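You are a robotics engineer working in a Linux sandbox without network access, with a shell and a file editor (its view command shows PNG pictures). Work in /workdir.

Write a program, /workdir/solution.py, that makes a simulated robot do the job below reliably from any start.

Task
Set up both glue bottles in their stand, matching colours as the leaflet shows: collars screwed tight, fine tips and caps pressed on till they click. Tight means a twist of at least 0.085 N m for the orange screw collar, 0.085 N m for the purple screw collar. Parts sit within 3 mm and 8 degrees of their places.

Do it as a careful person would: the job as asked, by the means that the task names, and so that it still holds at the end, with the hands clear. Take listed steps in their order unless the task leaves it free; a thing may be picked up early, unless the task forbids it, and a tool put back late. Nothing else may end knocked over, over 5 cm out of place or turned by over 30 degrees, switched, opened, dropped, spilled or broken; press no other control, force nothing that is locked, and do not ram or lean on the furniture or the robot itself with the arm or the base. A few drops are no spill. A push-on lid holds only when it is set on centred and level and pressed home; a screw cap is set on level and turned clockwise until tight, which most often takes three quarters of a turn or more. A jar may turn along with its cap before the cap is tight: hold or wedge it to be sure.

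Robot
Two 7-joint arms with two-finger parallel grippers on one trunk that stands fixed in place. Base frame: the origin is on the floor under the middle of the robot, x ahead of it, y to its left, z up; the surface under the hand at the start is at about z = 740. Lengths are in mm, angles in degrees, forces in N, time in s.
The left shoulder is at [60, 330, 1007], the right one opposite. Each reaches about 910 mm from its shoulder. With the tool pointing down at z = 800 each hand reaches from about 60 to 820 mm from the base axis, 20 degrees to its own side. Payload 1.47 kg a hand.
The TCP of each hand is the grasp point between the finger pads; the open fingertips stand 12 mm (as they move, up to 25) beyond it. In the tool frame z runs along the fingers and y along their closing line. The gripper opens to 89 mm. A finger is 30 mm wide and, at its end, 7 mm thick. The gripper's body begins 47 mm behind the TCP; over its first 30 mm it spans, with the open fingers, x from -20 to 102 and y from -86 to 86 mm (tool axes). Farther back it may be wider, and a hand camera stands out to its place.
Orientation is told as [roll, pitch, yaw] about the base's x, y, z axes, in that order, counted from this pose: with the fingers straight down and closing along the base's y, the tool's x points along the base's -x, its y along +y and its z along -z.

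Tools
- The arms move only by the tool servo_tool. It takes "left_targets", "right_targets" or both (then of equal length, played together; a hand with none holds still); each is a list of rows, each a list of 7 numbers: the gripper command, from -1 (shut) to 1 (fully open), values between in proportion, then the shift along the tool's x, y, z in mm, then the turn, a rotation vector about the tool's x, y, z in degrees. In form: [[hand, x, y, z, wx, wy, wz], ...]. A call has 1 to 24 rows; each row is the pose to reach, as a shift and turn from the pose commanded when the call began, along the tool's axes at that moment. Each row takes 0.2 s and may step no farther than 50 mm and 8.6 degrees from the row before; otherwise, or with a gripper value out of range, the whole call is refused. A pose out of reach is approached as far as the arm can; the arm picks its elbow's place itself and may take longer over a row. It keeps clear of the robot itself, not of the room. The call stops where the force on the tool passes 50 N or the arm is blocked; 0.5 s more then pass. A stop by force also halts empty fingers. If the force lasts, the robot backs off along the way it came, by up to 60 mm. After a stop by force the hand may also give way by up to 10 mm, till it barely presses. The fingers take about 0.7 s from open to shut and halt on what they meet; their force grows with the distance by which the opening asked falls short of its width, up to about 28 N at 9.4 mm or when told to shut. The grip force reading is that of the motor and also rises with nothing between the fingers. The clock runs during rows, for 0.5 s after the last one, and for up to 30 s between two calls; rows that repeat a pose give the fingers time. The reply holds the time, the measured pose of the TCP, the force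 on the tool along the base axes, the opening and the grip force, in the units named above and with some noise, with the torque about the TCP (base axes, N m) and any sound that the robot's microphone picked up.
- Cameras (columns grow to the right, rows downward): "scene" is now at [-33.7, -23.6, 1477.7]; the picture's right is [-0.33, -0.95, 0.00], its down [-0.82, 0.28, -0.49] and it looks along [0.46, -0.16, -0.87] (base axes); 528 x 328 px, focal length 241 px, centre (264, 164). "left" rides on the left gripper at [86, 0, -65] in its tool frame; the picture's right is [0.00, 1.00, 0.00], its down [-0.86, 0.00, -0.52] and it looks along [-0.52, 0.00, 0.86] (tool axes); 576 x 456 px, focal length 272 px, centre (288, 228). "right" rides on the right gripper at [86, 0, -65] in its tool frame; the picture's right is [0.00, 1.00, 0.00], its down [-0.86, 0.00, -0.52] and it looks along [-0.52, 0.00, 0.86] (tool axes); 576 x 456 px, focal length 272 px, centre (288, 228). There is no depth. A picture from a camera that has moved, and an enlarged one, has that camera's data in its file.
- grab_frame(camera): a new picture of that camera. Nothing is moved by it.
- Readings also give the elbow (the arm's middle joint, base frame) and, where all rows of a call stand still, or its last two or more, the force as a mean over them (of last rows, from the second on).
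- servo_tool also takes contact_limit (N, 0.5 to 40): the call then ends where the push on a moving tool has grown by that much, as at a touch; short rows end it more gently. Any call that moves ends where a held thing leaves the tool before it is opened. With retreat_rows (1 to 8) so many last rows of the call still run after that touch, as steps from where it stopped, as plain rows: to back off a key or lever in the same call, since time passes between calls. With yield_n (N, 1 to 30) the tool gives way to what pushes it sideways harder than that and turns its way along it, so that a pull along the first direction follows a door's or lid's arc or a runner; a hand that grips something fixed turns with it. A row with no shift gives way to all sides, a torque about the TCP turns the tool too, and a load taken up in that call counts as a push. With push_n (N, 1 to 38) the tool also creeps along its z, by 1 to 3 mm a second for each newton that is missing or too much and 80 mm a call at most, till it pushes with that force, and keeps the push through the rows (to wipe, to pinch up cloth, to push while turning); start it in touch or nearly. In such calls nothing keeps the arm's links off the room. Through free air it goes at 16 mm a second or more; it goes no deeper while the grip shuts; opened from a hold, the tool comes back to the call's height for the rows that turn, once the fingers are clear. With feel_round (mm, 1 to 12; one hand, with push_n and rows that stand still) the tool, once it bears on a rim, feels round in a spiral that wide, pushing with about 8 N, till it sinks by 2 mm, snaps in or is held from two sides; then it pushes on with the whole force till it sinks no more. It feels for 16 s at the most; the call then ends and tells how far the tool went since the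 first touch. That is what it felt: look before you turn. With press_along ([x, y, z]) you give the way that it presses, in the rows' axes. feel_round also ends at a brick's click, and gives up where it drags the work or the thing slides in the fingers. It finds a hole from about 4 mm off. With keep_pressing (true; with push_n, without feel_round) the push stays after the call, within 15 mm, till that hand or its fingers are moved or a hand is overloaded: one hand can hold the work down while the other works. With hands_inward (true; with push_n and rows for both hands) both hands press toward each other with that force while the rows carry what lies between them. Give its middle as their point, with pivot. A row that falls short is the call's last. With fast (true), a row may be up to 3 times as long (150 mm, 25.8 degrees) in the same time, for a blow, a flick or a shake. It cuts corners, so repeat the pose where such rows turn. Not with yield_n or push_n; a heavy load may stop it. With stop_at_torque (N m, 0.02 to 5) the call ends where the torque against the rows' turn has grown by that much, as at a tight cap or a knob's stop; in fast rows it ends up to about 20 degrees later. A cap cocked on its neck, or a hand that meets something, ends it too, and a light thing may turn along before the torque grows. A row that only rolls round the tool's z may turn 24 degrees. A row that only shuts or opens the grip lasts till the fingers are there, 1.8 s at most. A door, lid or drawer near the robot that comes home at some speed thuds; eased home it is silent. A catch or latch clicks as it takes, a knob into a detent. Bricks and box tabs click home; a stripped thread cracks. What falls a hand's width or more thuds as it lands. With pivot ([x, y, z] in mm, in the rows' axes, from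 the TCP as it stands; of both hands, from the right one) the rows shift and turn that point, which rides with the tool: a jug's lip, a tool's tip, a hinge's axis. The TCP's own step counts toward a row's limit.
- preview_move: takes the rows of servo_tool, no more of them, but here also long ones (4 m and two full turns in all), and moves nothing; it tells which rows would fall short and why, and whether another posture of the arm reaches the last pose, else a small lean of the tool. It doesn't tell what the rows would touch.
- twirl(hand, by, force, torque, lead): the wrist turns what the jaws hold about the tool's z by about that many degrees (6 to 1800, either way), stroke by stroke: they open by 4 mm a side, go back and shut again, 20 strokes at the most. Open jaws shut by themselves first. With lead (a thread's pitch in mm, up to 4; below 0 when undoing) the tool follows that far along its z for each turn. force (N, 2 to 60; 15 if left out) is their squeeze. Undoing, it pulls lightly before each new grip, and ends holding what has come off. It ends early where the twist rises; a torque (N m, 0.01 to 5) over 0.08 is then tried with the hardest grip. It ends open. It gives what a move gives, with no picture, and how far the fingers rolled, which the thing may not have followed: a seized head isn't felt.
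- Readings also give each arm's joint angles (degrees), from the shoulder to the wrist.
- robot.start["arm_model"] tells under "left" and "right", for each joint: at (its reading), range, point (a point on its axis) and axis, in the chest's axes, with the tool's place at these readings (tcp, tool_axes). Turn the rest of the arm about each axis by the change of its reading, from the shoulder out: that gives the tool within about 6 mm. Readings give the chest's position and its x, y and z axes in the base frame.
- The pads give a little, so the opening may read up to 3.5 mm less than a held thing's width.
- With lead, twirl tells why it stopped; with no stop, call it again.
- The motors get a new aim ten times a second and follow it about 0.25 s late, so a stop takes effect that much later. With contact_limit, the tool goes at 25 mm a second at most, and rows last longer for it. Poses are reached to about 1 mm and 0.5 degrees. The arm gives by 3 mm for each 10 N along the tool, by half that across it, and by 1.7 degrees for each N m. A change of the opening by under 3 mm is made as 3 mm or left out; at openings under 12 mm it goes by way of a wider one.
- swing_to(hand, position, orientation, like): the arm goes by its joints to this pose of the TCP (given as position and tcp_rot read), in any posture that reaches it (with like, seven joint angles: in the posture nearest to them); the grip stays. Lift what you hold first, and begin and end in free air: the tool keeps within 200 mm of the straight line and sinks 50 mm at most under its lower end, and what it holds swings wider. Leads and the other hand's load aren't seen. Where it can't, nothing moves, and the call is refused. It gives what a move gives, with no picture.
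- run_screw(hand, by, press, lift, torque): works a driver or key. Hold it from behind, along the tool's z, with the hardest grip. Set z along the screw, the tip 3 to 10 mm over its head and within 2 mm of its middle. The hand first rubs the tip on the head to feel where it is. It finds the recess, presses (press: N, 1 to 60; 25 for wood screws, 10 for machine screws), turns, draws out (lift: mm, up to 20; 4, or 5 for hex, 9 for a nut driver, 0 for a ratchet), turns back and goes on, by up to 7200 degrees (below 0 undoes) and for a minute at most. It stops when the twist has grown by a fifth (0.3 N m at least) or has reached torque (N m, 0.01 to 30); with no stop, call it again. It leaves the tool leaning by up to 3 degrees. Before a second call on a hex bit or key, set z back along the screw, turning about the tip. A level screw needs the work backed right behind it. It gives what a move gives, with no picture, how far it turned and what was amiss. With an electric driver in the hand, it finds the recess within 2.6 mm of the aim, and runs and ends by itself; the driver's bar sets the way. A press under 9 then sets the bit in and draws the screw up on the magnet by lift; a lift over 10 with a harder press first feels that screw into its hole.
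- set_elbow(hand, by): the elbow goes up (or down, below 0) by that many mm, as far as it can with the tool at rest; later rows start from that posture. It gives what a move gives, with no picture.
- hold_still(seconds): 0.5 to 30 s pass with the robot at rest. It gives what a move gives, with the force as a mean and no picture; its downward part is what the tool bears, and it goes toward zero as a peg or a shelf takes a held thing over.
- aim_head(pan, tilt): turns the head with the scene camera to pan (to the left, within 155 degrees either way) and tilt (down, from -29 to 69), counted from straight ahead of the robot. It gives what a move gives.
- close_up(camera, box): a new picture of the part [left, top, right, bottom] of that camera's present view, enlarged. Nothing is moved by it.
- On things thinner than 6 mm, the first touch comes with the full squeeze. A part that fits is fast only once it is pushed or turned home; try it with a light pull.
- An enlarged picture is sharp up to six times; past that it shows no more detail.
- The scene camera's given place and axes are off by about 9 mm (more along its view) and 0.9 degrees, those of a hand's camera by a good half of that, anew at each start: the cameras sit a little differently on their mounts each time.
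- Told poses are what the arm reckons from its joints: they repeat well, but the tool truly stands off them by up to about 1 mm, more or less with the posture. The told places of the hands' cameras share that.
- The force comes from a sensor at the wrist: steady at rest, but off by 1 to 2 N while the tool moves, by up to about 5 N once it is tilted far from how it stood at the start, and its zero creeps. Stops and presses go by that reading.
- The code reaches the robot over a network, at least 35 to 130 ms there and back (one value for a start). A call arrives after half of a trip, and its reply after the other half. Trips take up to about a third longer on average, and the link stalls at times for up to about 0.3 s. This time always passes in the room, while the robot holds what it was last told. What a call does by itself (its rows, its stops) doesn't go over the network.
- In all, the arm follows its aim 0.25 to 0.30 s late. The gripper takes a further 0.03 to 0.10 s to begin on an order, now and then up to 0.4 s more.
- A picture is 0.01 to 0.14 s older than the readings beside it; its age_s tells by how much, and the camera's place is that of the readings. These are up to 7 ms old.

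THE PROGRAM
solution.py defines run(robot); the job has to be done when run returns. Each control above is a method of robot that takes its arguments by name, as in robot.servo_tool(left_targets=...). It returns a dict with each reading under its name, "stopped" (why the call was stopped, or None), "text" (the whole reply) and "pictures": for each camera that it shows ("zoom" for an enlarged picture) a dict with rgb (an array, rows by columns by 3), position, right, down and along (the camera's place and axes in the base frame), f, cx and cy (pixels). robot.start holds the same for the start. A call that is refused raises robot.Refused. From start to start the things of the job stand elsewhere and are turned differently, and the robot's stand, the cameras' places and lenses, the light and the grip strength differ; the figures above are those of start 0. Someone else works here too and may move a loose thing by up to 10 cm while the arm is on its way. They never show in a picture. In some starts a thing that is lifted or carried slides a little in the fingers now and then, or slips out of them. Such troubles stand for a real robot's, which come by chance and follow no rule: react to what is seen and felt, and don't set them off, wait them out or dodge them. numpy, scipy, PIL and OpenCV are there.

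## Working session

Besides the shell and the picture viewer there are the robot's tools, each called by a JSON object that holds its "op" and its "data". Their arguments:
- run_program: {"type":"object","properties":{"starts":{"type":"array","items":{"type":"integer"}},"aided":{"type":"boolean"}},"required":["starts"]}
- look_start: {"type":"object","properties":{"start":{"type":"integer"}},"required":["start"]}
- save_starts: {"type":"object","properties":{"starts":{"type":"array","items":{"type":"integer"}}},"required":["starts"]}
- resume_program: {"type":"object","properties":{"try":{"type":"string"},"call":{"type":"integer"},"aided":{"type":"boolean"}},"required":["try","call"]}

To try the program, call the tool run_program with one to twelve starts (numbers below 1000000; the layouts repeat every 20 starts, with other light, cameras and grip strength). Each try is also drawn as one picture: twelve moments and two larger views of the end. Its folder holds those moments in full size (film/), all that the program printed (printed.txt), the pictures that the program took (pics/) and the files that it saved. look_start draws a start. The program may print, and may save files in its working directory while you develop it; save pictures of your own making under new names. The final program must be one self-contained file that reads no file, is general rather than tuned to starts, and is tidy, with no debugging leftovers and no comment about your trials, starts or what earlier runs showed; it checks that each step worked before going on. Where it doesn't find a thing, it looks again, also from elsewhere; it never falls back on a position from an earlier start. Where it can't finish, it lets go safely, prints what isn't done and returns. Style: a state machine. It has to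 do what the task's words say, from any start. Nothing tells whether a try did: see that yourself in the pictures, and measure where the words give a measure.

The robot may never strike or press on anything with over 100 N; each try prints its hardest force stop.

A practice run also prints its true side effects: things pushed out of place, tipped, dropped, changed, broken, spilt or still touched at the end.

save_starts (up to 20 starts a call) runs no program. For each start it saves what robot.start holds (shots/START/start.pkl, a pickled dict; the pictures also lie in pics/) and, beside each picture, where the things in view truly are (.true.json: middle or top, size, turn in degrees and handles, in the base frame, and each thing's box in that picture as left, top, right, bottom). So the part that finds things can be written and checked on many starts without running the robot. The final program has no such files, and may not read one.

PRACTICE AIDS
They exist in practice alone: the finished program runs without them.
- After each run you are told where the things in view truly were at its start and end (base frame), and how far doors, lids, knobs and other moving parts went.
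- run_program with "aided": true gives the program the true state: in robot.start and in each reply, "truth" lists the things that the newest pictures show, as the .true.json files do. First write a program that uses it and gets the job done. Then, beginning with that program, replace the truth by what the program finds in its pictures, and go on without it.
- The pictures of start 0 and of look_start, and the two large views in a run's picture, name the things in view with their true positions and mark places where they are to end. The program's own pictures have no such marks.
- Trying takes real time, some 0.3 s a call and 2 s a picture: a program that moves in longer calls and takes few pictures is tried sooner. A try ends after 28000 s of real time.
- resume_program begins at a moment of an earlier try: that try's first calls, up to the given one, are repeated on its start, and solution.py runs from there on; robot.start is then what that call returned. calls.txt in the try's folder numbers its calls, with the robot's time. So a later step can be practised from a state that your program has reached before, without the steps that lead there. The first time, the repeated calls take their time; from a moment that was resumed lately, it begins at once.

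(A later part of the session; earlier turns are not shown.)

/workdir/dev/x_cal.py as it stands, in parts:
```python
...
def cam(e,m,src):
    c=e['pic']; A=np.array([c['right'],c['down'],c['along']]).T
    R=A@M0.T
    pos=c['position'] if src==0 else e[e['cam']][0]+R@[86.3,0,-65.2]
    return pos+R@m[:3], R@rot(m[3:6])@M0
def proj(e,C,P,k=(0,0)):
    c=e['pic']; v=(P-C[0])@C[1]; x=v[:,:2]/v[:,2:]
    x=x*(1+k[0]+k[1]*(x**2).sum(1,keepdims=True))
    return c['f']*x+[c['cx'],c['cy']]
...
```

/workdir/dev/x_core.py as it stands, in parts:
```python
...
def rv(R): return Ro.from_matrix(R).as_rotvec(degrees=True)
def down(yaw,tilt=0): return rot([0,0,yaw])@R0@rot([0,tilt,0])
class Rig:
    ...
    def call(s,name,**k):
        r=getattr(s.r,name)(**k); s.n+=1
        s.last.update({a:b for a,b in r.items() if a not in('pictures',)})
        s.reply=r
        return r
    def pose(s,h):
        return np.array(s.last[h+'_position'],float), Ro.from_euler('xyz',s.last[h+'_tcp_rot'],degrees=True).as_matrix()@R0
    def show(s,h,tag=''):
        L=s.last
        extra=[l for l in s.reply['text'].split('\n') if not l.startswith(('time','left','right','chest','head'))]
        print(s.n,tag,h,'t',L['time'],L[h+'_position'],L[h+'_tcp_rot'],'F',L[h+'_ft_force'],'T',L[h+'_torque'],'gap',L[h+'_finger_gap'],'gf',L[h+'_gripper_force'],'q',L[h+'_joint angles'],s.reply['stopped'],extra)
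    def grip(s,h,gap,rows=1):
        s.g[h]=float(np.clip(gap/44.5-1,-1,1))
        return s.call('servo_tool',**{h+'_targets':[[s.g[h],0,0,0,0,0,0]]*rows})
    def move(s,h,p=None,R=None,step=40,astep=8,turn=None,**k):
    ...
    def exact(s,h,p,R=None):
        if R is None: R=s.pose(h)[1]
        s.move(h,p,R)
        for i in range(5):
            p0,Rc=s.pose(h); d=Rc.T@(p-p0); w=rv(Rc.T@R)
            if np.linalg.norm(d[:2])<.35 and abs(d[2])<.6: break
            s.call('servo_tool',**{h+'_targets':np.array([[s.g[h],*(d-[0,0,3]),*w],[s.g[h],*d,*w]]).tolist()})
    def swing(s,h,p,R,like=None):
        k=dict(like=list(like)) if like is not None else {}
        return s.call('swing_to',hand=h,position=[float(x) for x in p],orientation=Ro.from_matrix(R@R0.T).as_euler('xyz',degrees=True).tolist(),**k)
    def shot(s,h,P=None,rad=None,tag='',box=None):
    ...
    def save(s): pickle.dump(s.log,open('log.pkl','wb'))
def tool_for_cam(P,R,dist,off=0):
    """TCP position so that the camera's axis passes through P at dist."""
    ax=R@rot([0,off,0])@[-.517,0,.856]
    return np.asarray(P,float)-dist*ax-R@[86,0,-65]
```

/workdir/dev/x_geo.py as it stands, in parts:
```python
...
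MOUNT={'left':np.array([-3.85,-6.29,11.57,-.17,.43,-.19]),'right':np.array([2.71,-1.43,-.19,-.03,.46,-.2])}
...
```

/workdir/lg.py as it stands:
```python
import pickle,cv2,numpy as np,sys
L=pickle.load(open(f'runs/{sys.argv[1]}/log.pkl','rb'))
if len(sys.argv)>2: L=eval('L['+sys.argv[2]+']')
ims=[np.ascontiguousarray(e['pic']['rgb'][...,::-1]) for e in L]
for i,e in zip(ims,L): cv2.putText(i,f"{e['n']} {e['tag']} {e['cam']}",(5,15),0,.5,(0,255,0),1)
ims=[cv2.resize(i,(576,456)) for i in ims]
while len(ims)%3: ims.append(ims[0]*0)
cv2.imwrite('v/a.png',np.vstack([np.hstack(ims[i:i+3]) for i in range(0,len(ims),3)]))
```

```bash
cd /workdir && cut -c1-230 runs/020_start0/printed.txt; python lg.py 020_start0
```

```text
9 at right t 406.9 [397.9, -426.3, 767.5] [-0.1, -0.1, 104.4] F [-0.1, 0.3, -0.2] T [-0.04, -0.02, 0.0] gap 27.6 gf 0.0 q [9.9, 3.3, -25.2, 153.5, 3.9, 23.6, 56.8] None []
[-5.8  -0.07 19.21]
10 shut right t 407.9 [398.0, -426.3, 767.5] [-0.1, -0.1, 104.9] F [-0.1, 0.2, 0.1] T [-0.03, -0.02, -0.01] gap 14.8 gf 28.3 q [9.8, 3.3, -25.1, 153.5, 3.9, 23.6, 56.3] None []
14 present right t 412.5 [300.0, -37.8, 879.3] [-0.2, -45.2, 90.0] F [0.1, 0.1, 0.2] T [-0.03, 0.0, -0.01] gap 14.8 gf 28.5 q [76.8, -24.4, -35.5, 162.2, 71.8, 20.1, 64.7] None []
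16 near left t 415.7 [300.6, 50.3, 937.6] [0.0, -44.8, -90.1] F [0.0, 0.4, 0.0] T [-0.05, -0.01, 0.0] gap 24.8 gf 0.0 q [27.6, -31.7, 6.8, 161.0, 66.7, 43.5, 75.7] None []
23 near left t 421.6 [301.3, 29.4, 917.2] [0.0, -44.9, -90.1] F [0.2, 0.2, -0.1] T [-0.05, 0.01, -0.02] gap 24.8 gf 0.0 q [30.4, -25.3, 9.0, 159.5, 74.1, 38.4, 70.8] None []
30 near left t 427.6 [300.8, 13.7, 900.8] [0.2, -44.9, -90.1] F [-0.3, 0.4, -0.2] T [-0.07, -0.03, 0.03] gap 24.8 gf 0.0 q [32.3, -20.2, 10.7, 157.9, 80.5, 34.9, 66.2] None []
31 there left t 429.0 [300.7, 7.7, 895.6] [-0.5, -44.8, -89.6] F [-0.3, 0.3, -0.2] T [-0.06, -0.04, 0.03] gap 24.8 gf 0.1 q [32.8, -18.2, 11.3, 157.0, 82.1, 34.1, 65.3] None []
34 shut left t 430.1 [300.7, 7.8, 895.7] [-0.4, -44.8, -89.6] F [-0.5, 0.4, 0.0] T [-0.05, 0.0, 0.02] gap 14.8 gf 27.8 q [32.8, -18.2, 11.2, 157.0, 82.1, 34.2, 65.3] None []
35 released left t 431.1 [300.8, 7.7, 895.7] [-0.4, -44.8, -89.6] F [-0.1, 0.3, -0.2] T [-0.05, -0.01, 0.01] gap 14.8 gf 27.5 q [32.8, -18.2, 11.2, 157.0, 82.1, 34.2, 65.3] None []
   T [('orange label', [430.0, -30.0, 793.0], -98.0, 0), ('orange fine ', [430.0, -30.0, 854.0], 72.0, 0), ('orange tall ', [301.0, -8.0, 881.0], -90.0, 45)]
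44 above left t 439.2 [430.5, -30.1, 915.9] [0.0, 0.4, -89.7] F [0.1, -0.2, 0.1] T [-0.01, 0.03, 0.0] gap 14.8 gf 28.1 q [14.3, 14.0, 32.3, 110.6, -9.1, 58.2, 141.0] None []
   T [('orange label', [430.0, -30.0, 793.0], -98.0, 0), ('orange fine ', [430.0, -30.0, 854.0], 72.0, 0), ('orange tall ', [431.0, -31.0, 895.0], -90.0, 1)]
47  right t 441.5 [430.0, -127.8, 930.1] [0.2, -45.1, 89.7] F [0.4, -0.2, 0.0] T [0.01, 0.04, 0.03] gap 27.6 gf 0.0 q [33.5, -10.5, -22.7, 142.6, 54.5, 52.2, 64.1] None []
49  right t 444.4 [514.1, -78.6, 930.5] [0.2, -45.1, 149.9] F [0.1, 0.1, 0.1] T [-0.02, 0.0, 0.0] gap 27.6 gf 0.1 q [4.8, 37.7, 14.2, 76.7, 23.7, 98.2, 45.3] None []
```

View /workdir/v/a.png

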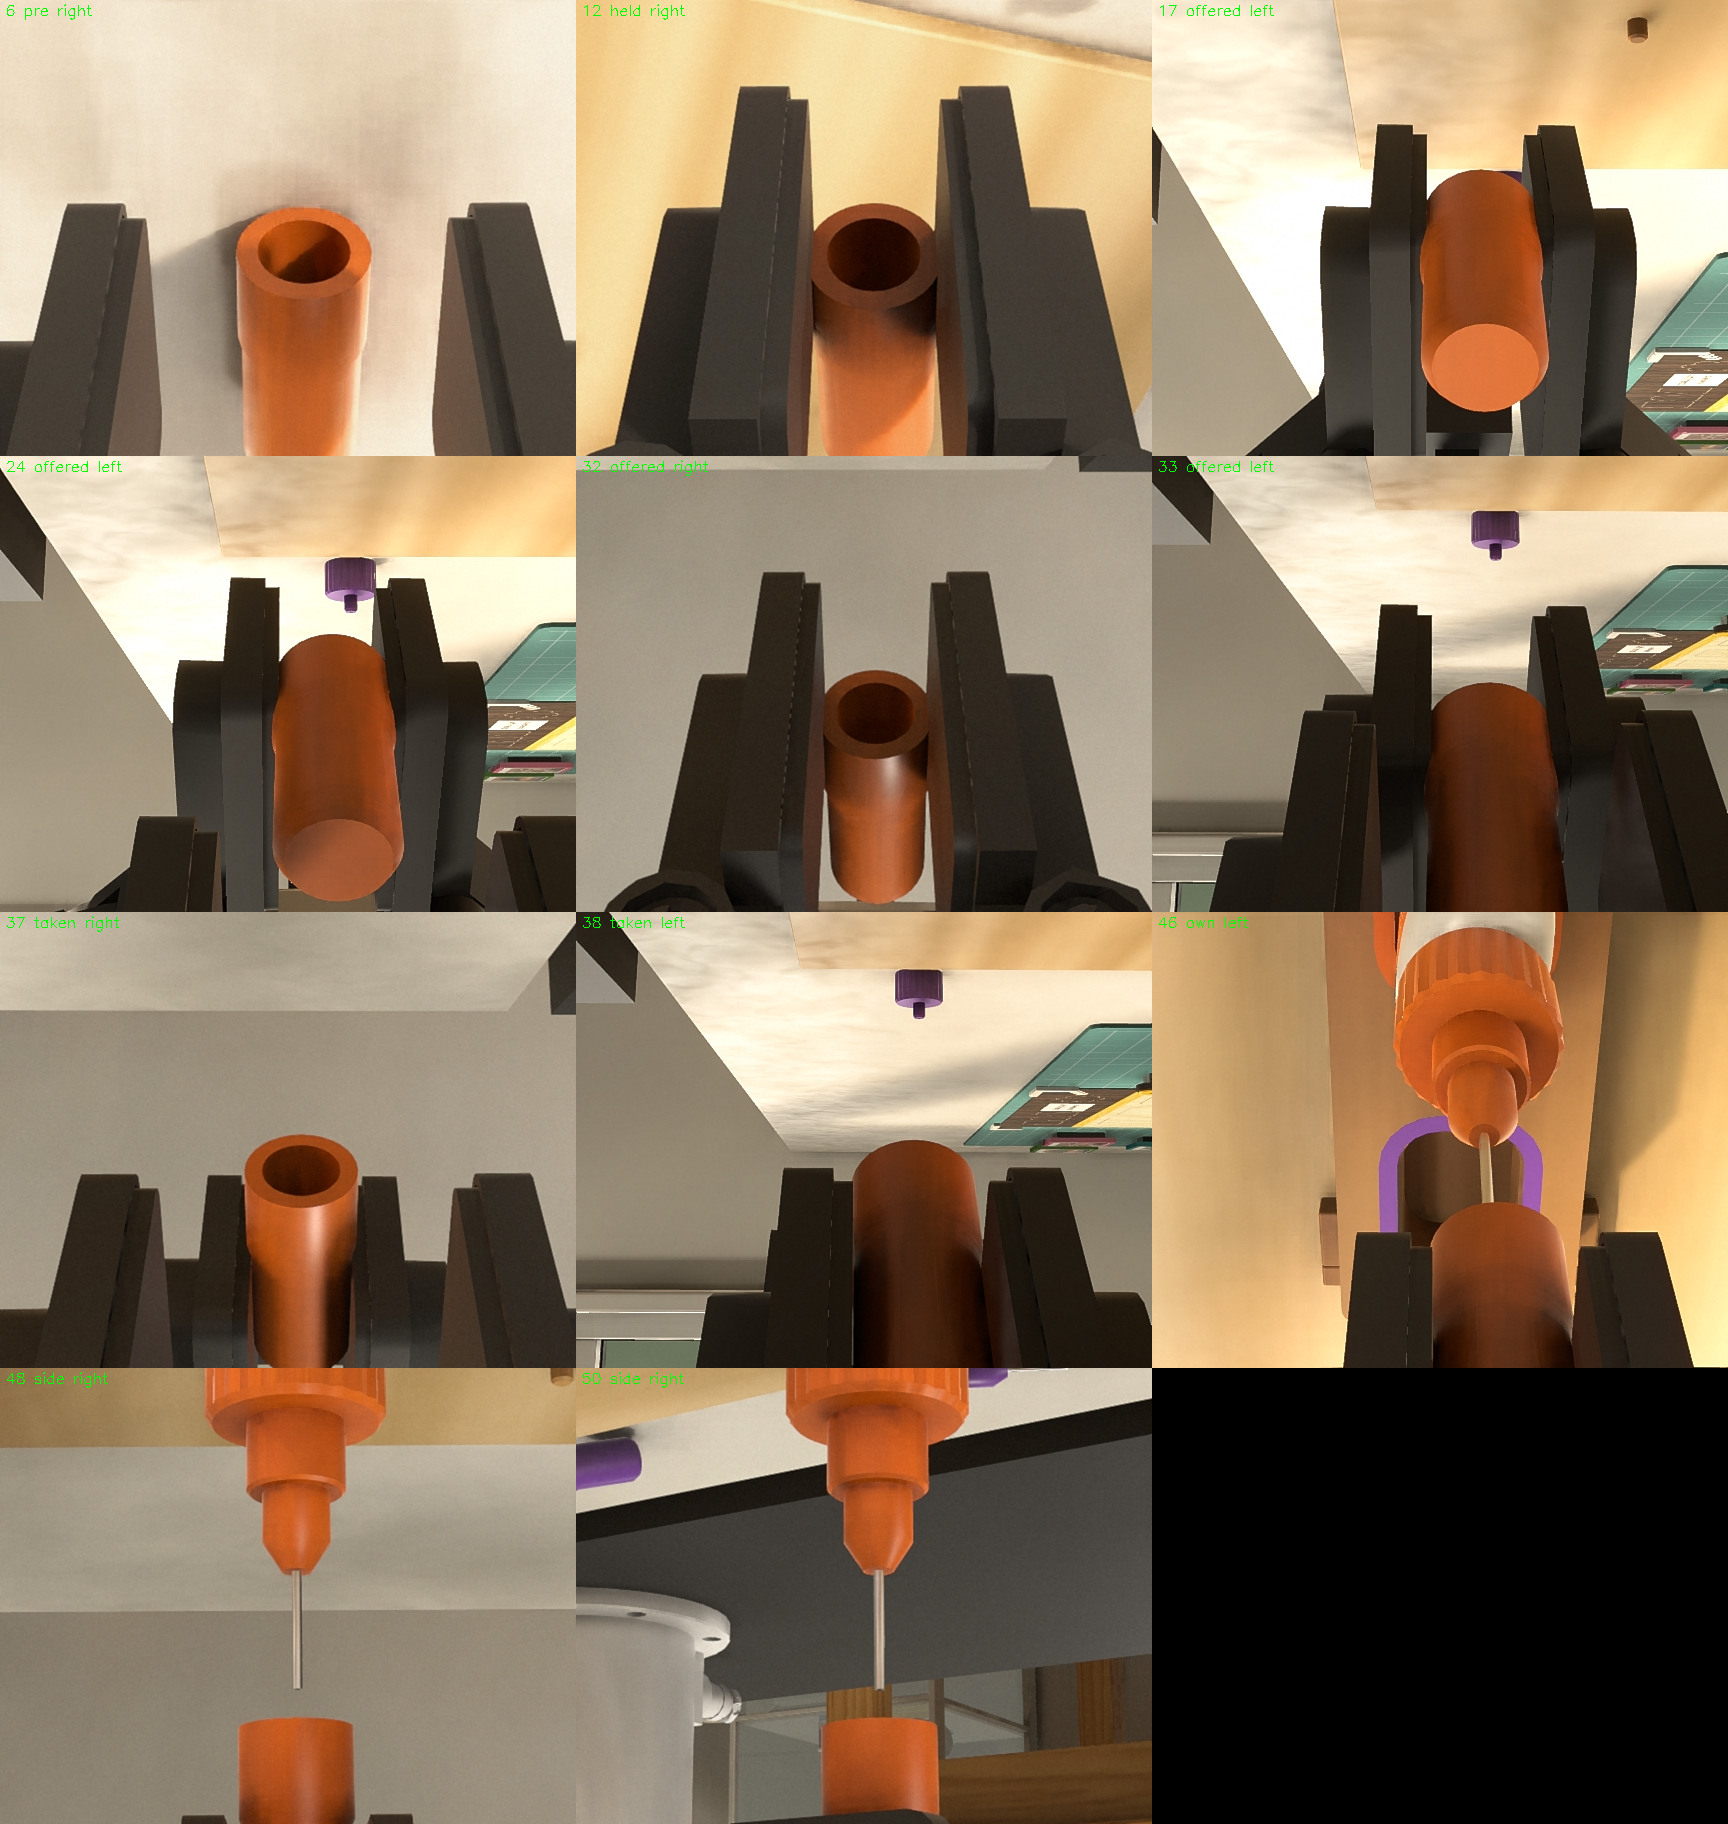

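```bash
cd /workdir && tail -4 runs/020_start0/calls.txt; cat > dev/e11.py <<'EOF'
def run(robot):
    g=Rig(robot); g.g['right']=28/44.5-1; g.g['left']=-1
    try: go(g)
    finally: g.save()
def tr(g,word):
    r=g.call('grab_frame',camera='scene')
    print('   T',[(t['name'][:12],t['centre'],t['yaw'],t['tilt']) for t in r['truth'] if any(w in t['name'] for w in word)])
def go(g):
    h='left'; W=['orange label','orange tall','orange fine']
    R=down(-90,0)
    P=np.array([430.2,-29.9,0]); T=np.array([430,-30,858.])
    g.exact(h,P+[0,0,897],R); g.show(h,'above'); g.shot('right',T,30,tag='side')
    ff=np.zeros(3)
    for i in range(20):
        p,Rc=g.pose(h); e=(P-p)*[1,1,0]*.9
        d=Rc.T@(e+[0,0,-2.5]); w=rv(Rc.T@R)*.5
        g.call('servo_tool',left_targets=[[-1,*d,*w]]*2); g.show(h,'step%d'%i); t=g.reply['text']; F=g.last['left_ft_force'][2]
        if i%3==2: g.shot('right',T,30,tag='F%.0f'%F)
        if 'heard' in t: print({k:v for k,v in g.reply.items() if 'heard' in k}); break
        if F>40: break
    tr(g,W)
    g.grip(h,26); g.move(h,P+[0,0,950]); tr(g,W)
    g.shot('right',T,30,tag='done')
EOF
cat dev/x_core.py dev/e11.py > solution.py
```

```text
295 441.5 s swing_to
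296 441.6 s close_up
297 444.4 s swing_to
298 444.5 s close_up
```

{"op": "resume_program", "data": {"try": "020_start0", "call": 297, "aided": true}}

```text
start 0: the program ran to its end; ended at 457 s after 19 calls; force stops 0; side effects: none; picture: runs/021_start0/film.png
truly, at the start (base frame, mm): orange label glue bottle middle [465.0, -248.0, 787.0], turned -125.0 degrees; purple label glue bottle middle [565.0, -231.0, 778.0], turned -159.0 degrees; orange screw collar middle [292.0, -2.0, 761.0], turned -7.0 degrees; orange fine tip middle [418.0, 109.0, 756.0], turned 68.0 degrees; orange tall cap middle [393.0, -405.0, 747.0], turned 104.0 degrees; purple screw collar middle [325.0, -400.0, 752.0], turned -55.0 degrees; purple tall cap middle [252.0, 172.0, 752.0], turned 112.0 degrees; foam sticker f middle [540.0, -573.0, 754.0], turned -90.0 degrees; glue bottle stand middle [430.0, -70.0, 763.0], turned -90.0 degrees; red foam heart middle [537.0, -639.0, 754.0], turned -90.0 degrees; foam sticker p middle [618.0, -573.0, 754.0], turned -90.0 degrees; glue parts board middle [395.0, -70.0, 749.0], turned -90.0 degrees; foam sticker c middle [618.0, -639.0, 754.0], turned -90.0 degrees; foam sticker o middle [540.0, -705.0, 754.0], turned -90.0 degrees; glue bottle leaflet middle [712.0, -109.0, 873.0], turned -92.0 degrees; foam sticker r middle [696.0, -573.0, 754.0], turned -90.0 degrees
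truly, at the end (base frame, mm): orange label glue bottle middle [430.0, -31.0, 793.0], turned -98.0 degrees; purple label glue bottle middle [565.0, -231.0, 778.0], turned -159.0 degrees; orange screw collar middle [430.0, -31.0, 832.0], turned -23.0 degrees; orange fine tip middle [430.0, -31.0, 854.0], turned 72.0 degrees; orange tall cap middle [430.0, -31.0, 862.0], turned -90.0 degrees; purple screw collar middle [325.0, -400.0, 752.0], turned -55.0 degrees; purple fine tip middle [244.0, 38.0, 747.0], turned -116.0 degrees; purple tall cap middle [250.0, 175.0, 751.0], turned 102.0 degrees; glue bottle stand middle [430.0, -70.0, 763.0], turned -91.0 degrees; glue parts board middle [395.0, -70.0, 749.0], turned -90.0 degrees; glue bottle leaflet middle [712.0, -109.0, 873.0], turned -92.0 degrees
1 above left t 445.2 [430.1, -30.1, 897.3] [0.0, 0.2, -89.9] F [-0.1, 0.6, -0.4] T [-0.11, 0.02, 0.0] gap 14.8 gf 28.0 q [14.7, 15.2, 31.8, 112.4, -9.9, 55.2, 141.4] None []
3 step0 left t 446.3 [430.4, -30.1, 895.0] [0.0, 0.2, -89.8] F [-0.1, 0.5, -0.6] T [-0.08, 0.01, 0.01] gap 14.8 gf 27.8 q [14.7, 15.4, 31.7, 112.5, -10.1, 54.9, 141.6] None []
4 step1 left t 447.3 [430.3, -30.0, 892.1] [-0.1, -0.3, -90.3] F [-0.2, 0.3, 0.0] T [-0.05, -0.01, 0.01] gap 14.8 gf 27.7 q [14.4, 15.5, 31.8, 113.0, -9.7, 54.0, 140.7] None []
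5 step2 left t 448.3 [430.5, -29.7, 889.4] [0.0, 0.2, -89.8] F [-0.1, 0.5, -0.3] T [-0.09, 0.01, 0.01] gap 14.8 gf 27.9 q [14.9, 15.9, 31.5, 112.9, -10.4, 54.1, 141.7] None []
7 step3 left t 449.3 [430.5, -29.5, 886.9] [0.0, 0.2, -89.8] F [-0.1, 0.2, -0.3] T [-0.05, 0.0, 0.01] gap 14.8 gf 28.0 q [14.9, 16.0, 31.5, 113.1, -10.5, 53.7, 141.8] None []
8 step4 left t 450.3 [430.1, -30.4, 885.0] [-0.2, -0.2, -90.3] F [-0.1, 0.5, -0.1] T [-0.08, -0.01, 0.01] gap 14.8 gf 28.4 q [14.7, 16.2, 31.6, 113.4, -10.2, 53.1, 141.0] None []
9 step5 left t 451.3 [430.4, -29.9, 884.6] [0.0, -0.4, -90.3] F [0.1, 0.5, 3.7] T [-0.05, 0.03, 0.01] gap 14.8 gf 27.7 q [14.6, 16.0, 31.5, 113.7, -10.2, 52.7, 141.0] None []
11 step6 left t 452.4 [430.5, -30.6, 884.7] [0.5, 0.0, -89.9] F [-0.7, 1.2, 7.4] T [-0.05, 0.01, 0.01] gap 14.8 gf 27.6 q [15.1, 16.1, 31.3, 113.6, -10.8, 52.7, 142.1] None []
12 step7 left t 453.4 [430.9, -30.6, 884.6] [0.4, -0.1, -89.9] F [-0.6, 1.5, 10.5] T [-0.05, 0.04, 0.01] gap 14.8 gf 27.8 q [15.0, 16.2, 31.3, 113.6, -10.7, 52.7, 141.9] None []
13 step8 left t 454.4 [431.2, -30.5, 883.1] [0.0, 0.0, -90.0] F [-0.6, 1.8, 13.9] T [-0.01, 0.04, 0.01] gap 14.8 gf 28.2 q [15.0, 16.5, 31.3, 113.3, -10.6, 53.0, 141.7] None ['heard: snap']
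{}
   T [('orange label', [431.0, -31.0, 793.0], -98.0, 0), ('orange fine ', [431.0, -31.0, 854.0], 73.0, 0), ('orange tall ', [431.0, -31.0, 862.0], -90.0, 0)]
   T [('orange label', [430.0, -31.0, 793.0], -98.0, 0), ('orange fine ', [430.0, -31.0, 854.0], 72.0, 0), ('orange tall ', [430.0, -31.0, 862.0], -90.0, 0)]
```

```bash
cd /workdir && sed -e 's/q \[[^]]*\]//' runs/021_start0/printed.txt | cut -c1-230 ; python lg.py 021_start0
```

```text
1 above left t 445.2 [430.1, -30.1, 897.3] [0.0, 0.2, -89.9] F [-0.1, 0.6, -0.4] T [-0.11, 0.02, 0.0] gap 14.8 gf 28.0  None []
3 step0 left t 446.3 [430.4, -30.1, 895.0] [0.0, 0.2, -89.8] F [-0.1, 0.5, -0.6] T [-0.08, 0.01, 0.01] gap 14.8 gf 27.8  None []
4 step1 left t 447.3 [430.3, -30.0, 892.1] [-0.1, -0.3, -90.3] F [-0.2, 0.3, 0.0] T [-0.05, -0.01, 0.01] gap 14.8 gf 27.7  None []
5 step2 left t 448.3 [430.5, -29.7, 889.4] [0.0, 0.2, -89.8] F [-0.1, 0.5, -0.3] T [-0.09, 0.01, 0.01] gap 14.8 gf 27.9  None []
7 step3 left t 449.3 [430.5, -29.5, 886.9] [0.0, 0.2, -89.8] F [-0.1, 0.2, -0.3] T [-0.05, 0.0, 0.01] gap 14.8 gf 28.0  None []
8 step4 left t 450.3 [430.1, -30.4, 885.0] [-0.2, -0.2, -90.3] F [-0.1, 0.5, -0.1] T [-0.08, -0.01, 0.01] gap 14.8 gf 28.4  None []
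9 step5 left t 451.3 [430.4, -29.9, 884.6] [0.0, -0.4, -90.3] F [0.1, 0.5, 3.7] T [-0.05, 0.03, 0.01] gap 14.8 gf 27.7  None []
11 step6 left t 452.4 [430.5, -30.6, 884.7] [0.5, 0.0, -89.9] F [-0.7, 1.2, 7.4] T [-0.05, 0.01, 0.01] gap 14.8 gf 27.6  None []
12 step7 left t 453.4 [430.9, -30.6, 884.6] [0.4, -0.1, -89.9] F [-0.6, 1.5, 10.5] T [-0.05, 0.04, 0.01] gap 14.8 gf 27.8  None []
13 step8 left t 454.4 [431.2, -30.5, 883.1] [0.0, 0.0, -90.0] F [-0.6, 1.8, 13.9] T [-0.01, 0.04, 0.01] gap 14.8 gf 28.2  None ['heard: snap']
{}
   T [('orange label', [431.0, -31.0, 793.0], -98.0, 0), ('orange fine ', [431.0, -31.0, 854.0], 73.0, 0), ('orange tall ', [431.0, -31.0, 862.0], -90.0, 0)]
   T [('orange label', [430.0, -31.0, 793.0], -98.0, 0), ('orange fine ', [430.0, -31.0, 854.0], 72.0, 0), ('orange tall ', [430.0, -31.0, 862.0], -90.0, 0)]
```

View /workdir/v/a.png

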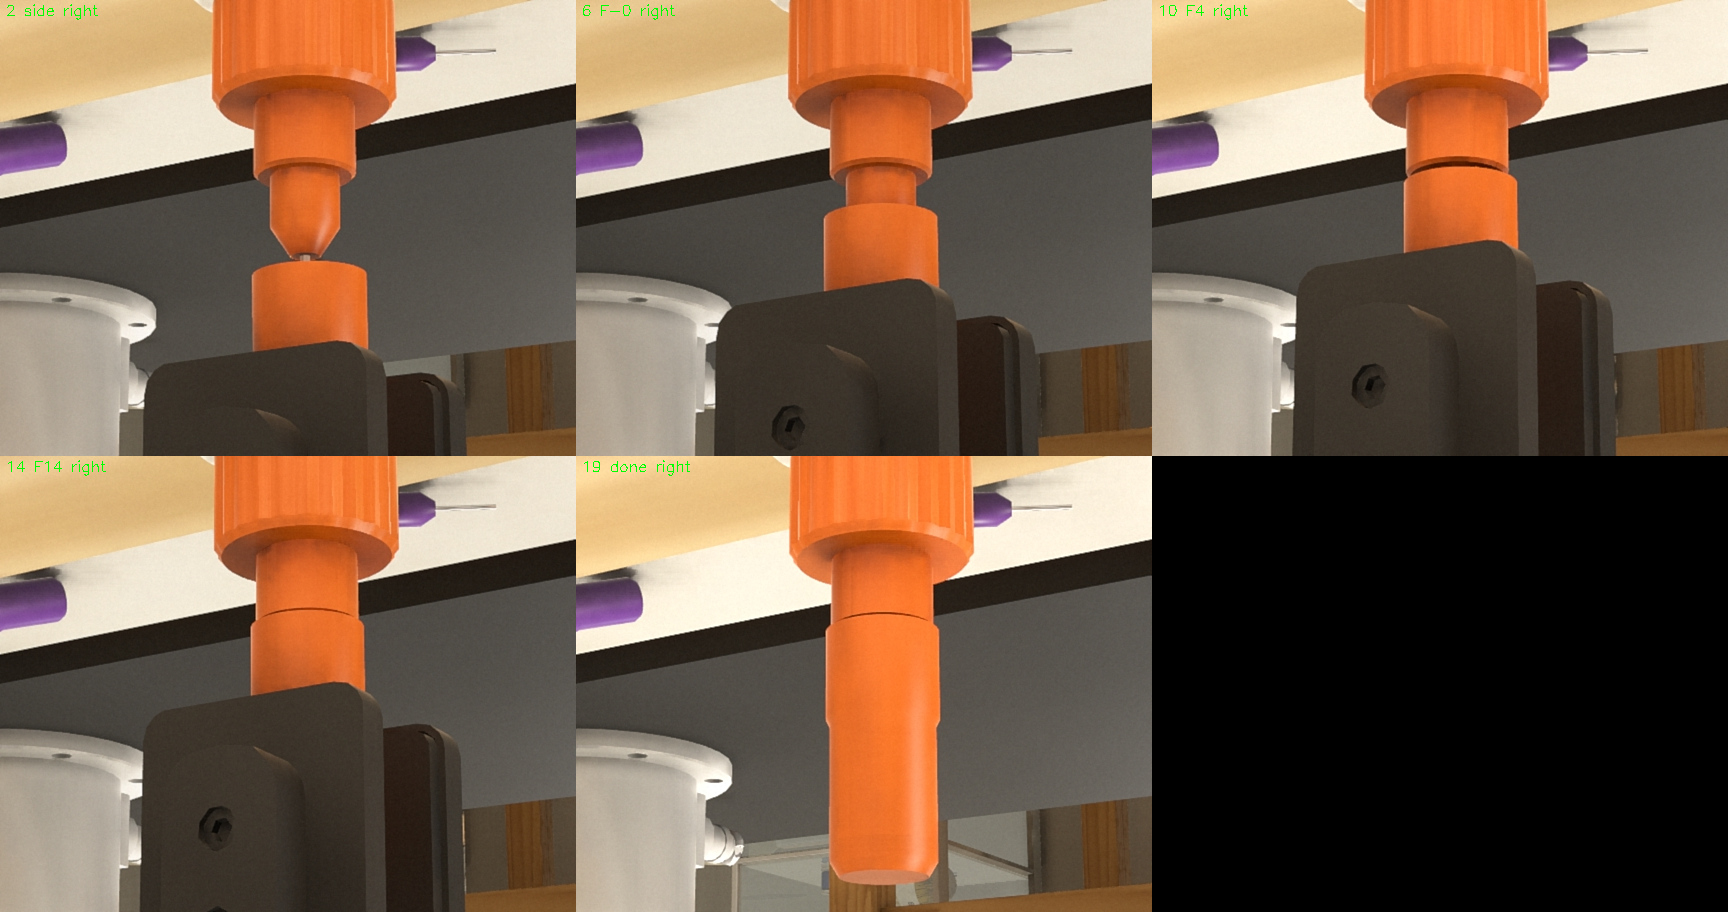

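```bash
cd /workdir && python - <<'EOF'
import pickle
d=pickle.load(open('shots/0/start.pkl','rb'))
print([k for k in d])
import pprint; pprint.pprint(d['arm_model'],width=200)
print(d['pictures']['left'].keys())
EOF
cat > dev/e12.py <<'EOF'
def run(robot):
    g=Rig(robot)
    try: go(g)
    finally: g.save()
def go(g):
    # look at the left gripper with the right camera
    g.move('left',[400,100,900],down(0,0))
    T=np.array([400,100,980.])
    R=down(90,-59); g.swing('right',tool_for_cam(T,R,420),R); g.show('right')
    g.shot('right',T,170,tag='side')
    g.move('left',[400,100,900],down(-90,0))
    for gap in (89,56,40,28,0):
        g.grip('left',gap); g.show('left'); g.shot('right',T,170,tag='front%d'%gap)
EOF
cat dev/x_core.py dev/e12.py > solution.py
```

```text
['stopped', 'text', 'time', 'left_position', 'left_tcp_rot', 'left_ft_force', 'left_torque', 'left_finger_gap', 'left_gripper_force', 'left_joint angles', 'left_elbow', 'right_position', 'right_tcp_rot', 'right_ft_force', 'right_torque', 'right_finger_gap', 'right_gripper_force', 'right_joint angles', 'right_elbow', 'chest position', 'chest axes', 'head pan, tilt', 'pictures', 'arm_model']
{'left': {'at': [28.82, 6.98, 10.37, 94.27, -1.3, 78.88, -140.62],
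          'axis': [[0.0, 0.0, -1.0], [0.482, 0.8762, 0.0], [-0.1064, 0.0586, -0.9926], [0.6307, 0.7758, -0.0219], [-0.7587, 0.6222, 0.193], [0.6342, 0.7732, 0.0005], [-0.0002, -0.0004, 1.0]],
          'point': [[60.0, 330.0, 0.0], [60.0, 330.0, 0.0], [91.2, 312.8, 290.8], [131.5, 279.9, 284.6], [404.0, 58.6, 294.5], [404.0, 58.6, 294.5], [462.8, 10.4, 197.5]],
          'range': [[-175.0, 175.0], [-116.0, 118.0], [-175.0, 175.0], [-3.0, 181.0], [-175.0, 175.0], [-95.0, 178.0], [-175.0, 175.0]],
          'slides': [False, False, False, False, False, False, False],
          'tcp': [462.9, 10.5, 47.7],
          'tool_axes': [[-1.0, -0.0003, -0.0002], [-0.0003, 1.0, 0.0004], [0.0002, 0.0004, -1.0]]},
 'right': {'at': [-65.79, -14.52, 42.88, 122.05, 10.54, 69.2, 152.27],
           'axis': [[0.0, 0.0, 1.0], [0.9121, 0.41, 0.0], [-0.1028, 0.2287, 0.968], [0.3983, 0.9012, -0.1706], [0.8271, -0.4333, -0.358], [0.4641, 0.8858, 0.0001], [-0.0027, 0.0015, -1.0]],
           'point': [[60.0, -330.0, 0.0], [60.0, -330.0, 0.0], [29.9, -263.0, 283.6], [77.7, -282.3, 293.3], [391.7, -430.8, 241.8], [391.7, -430.8, 241.8], [458.8, -465.9, 144.6]],
           'range': [[-175.0, 175.0], [-116.0, 118.0], [-175.0, 175.0], [-3.0, 181.0], [-175.0, 175.0], [-95.0, 178.0], [-175.0, 175.0]],
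           'slides': [False, False, False, False, False, False, False],
           'tcp': [458.4, -465.7, -5.2],
           'tool_axes': [[-1.0, -0.0013, 0.0027], [-0.0013, 1.0, 0.0015], [-0.0027, 0.0015, -1.0]]}}
dict_keys(['position', 'right', 'down', 'along', 'f', 'cx', 'cy', 'age_s', 'rgb'])
```

{"op": "run_program", "data": {"starts": [0], "aided": true}}

```text
start 0: the program ran to its end; ended at 13 s after 14 calls; force stops 0; side effects: none; picture: runs/022_start0/film.png
truly, at the start (base frame, mm): orange label glue bottle middle [465.0, -248.0, 787.0], turned -125.0 degrees; purple label glue bottle middle [565.0, -231.0, 778.0], turned -159.0 degrees; orange screw collar middle [292.0, -2.0, 761.0], turned -7.0 degrees; orange fine tip middle [418.0, 109.0, 756.0], turned 68.0 degrees; orange tall cap middle [393.0, -405.0, 747.0], turned 104.0 degrees; purple screw collar middle [325.0, -400.0, 752.0], turned -55.0 degrees; purple tall cap middle [252.0, 172.0, 752.0], turned 112.0 degrees; foam sticker f middle [540.0, -573.0, 754.0], turned -90.0 degrees; glue bottle stand middle [430.0, -70.0, 763.0], turned -90.0 degrees; red foam heart middle [537.0, -639.0, 754.0], turned -90.0 degrees; foam sticker p middle [618.0, -573.0, 754.0], turned -90.0 degrees; glue parts board middle [395.0, -70.0, 749.0], turned -90.0 degrees; foam sticker c middle [618.0, -639.0, 754.0], turned -90.0 degrees; foam sticker o middle [540.0, -705.0, 754.0], turned -90.0 degrees; glue bottle leaflet middle [712.0, -109.0, 873.0], turned -92.0 degrees; foam sticker r middle [696.0, -573.0, 754.0], turned -90.0 degrees
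truly, at the end (base frame, mm): orange label glue bottle middle [465.0, -248.0, 787.0], turned -125.0 degrees; purple label glue bottle middle [565.0, -231.0, 778.0], turned -159.0 degrees; orange screw collar middle [292.0, -2.0, 761.0], turned -7.0 degrees; orange fine tip middle [418.0, 109.0, 756.0], turned 68.0 degrees; orange tall cap middle [393.0, -405.0, 747.0], turned 104.0 degrees; purple screw collar middle [325.0, -400.0, 752.0], turned -55.0 degrees; purple fine tip middle [244.0, 38.0, 747.0], turned -116.0 degrees; purple tall cap middle [252.0, 172.0, 752.0], turned 112.0 degrees; glue bottle stand middle [430.0, -70.0, 763.0], turned -90.0 degrees; glue parts board middle [395.0, -70.0, 749.0], turned -90.0 degrees; glue bottle leaflet middle [712.0, -109.0, 873.0], turned -92.0 degrees
2  right t 4.2 [400.3, -220.4, 1019.4] [0.2, -59.1, 90.0] F [0.2, 0.0, 0.0] T [0.0, 0.02, 0.01] gap 88.8 gf 0.1 q [24.5, -23.1, -35.7, 141.8, 47.0, 75.0, 61.9] None []
5  left t 8.5 [399.3, 99.4, 900.1] [0.1, 0.1, -86.0] F [0.1, -0.3, -0.1] T [0.04, 0.03, 0.0] gap 88.8 gf 0.0 q [152.3, -115.6, -52.7, 127.6, -90.9, 134.2, -175.4] None []
7  left t 9.8 [399.2, 99.4, 900.2] [0.1, 0.1, -86.0] F [0.0, -0.1, -0.2] T [0.02, 0.01, 0.01] gap 56.0 gf 0.0 q [152.3, -115.5, -52.7, 127.6, -90.9, 134.2, -175.4] None []
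9  left t 10.8 [399.2, 99.4, 900.2] [0.1, 0.1, -86.0] F [0.2, -0.3, -0.1] T [0.04, 0.03, 0.0] gap 40.0 gf 0.1 q [152.3, -115.5, -52.7, 127.6, -90.9, 134.2, -175.4] None []
11  left t 11.9 [399.2, 99.4, 900.2] [0.1, 0.1, -86.0] F [0.1, -0.2, -0.2] T [0.03, 0.03, 0.01] gap 28.0 gf 0.1 q [152.3, -115.5, -52.7, 127.6, -90.9, 134.2, -175.4] None []
13  left t 12.9 [399.2, 99.4, 900.2] [0.1, 0.1, -86.0] F [0.2, -0.3, -0.2] T [0.04, 0.04, 0.01] gap 0.0 gf 22.8 q [152.3, -115.5, -52.7, 127.6, -90.9, 134.2, -175.4] None []
```

```bash
cd /workdir && python - <<'EOF'
import sys; sys.path.insert(0,'dev')
from x_geo import *
L=pickle.load(open('runs/022_start0/log.pkl','rb'))
ims=[]
for e in L:
    im=cv2.resize(e['pic']['rgb'][...,::-1],None,fx=1.5,fy=1.5); im=(255*(im/255.)**.6).astype('u1')
    C=cam(e,MOUNT['right'],1); p,R=e['left']; p=p+[-.6,-1.45,.9]
    ax=0 if e['tag']=='side' else 1
    for a in range(-100,101,20):
        for z in range(-260,41,20):
            q=np.zeros(3); q[ax]=a; q[2]=z
            uv=proj(e,C,(R@q+p)[None])[0]*1.5
            cv2.circle(im,(int(uv[0]),int(uv[1])),3 if a==0 or z%100==0 else 1,(0,0,255),-1)
    ims.append(im[:,130:730])
cv2.imwrite('v/a.png',np.vstack([np.hstack(ims[:3]),np.hstack(ims[3:])]))
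EOF
```

```text
(no output)
```

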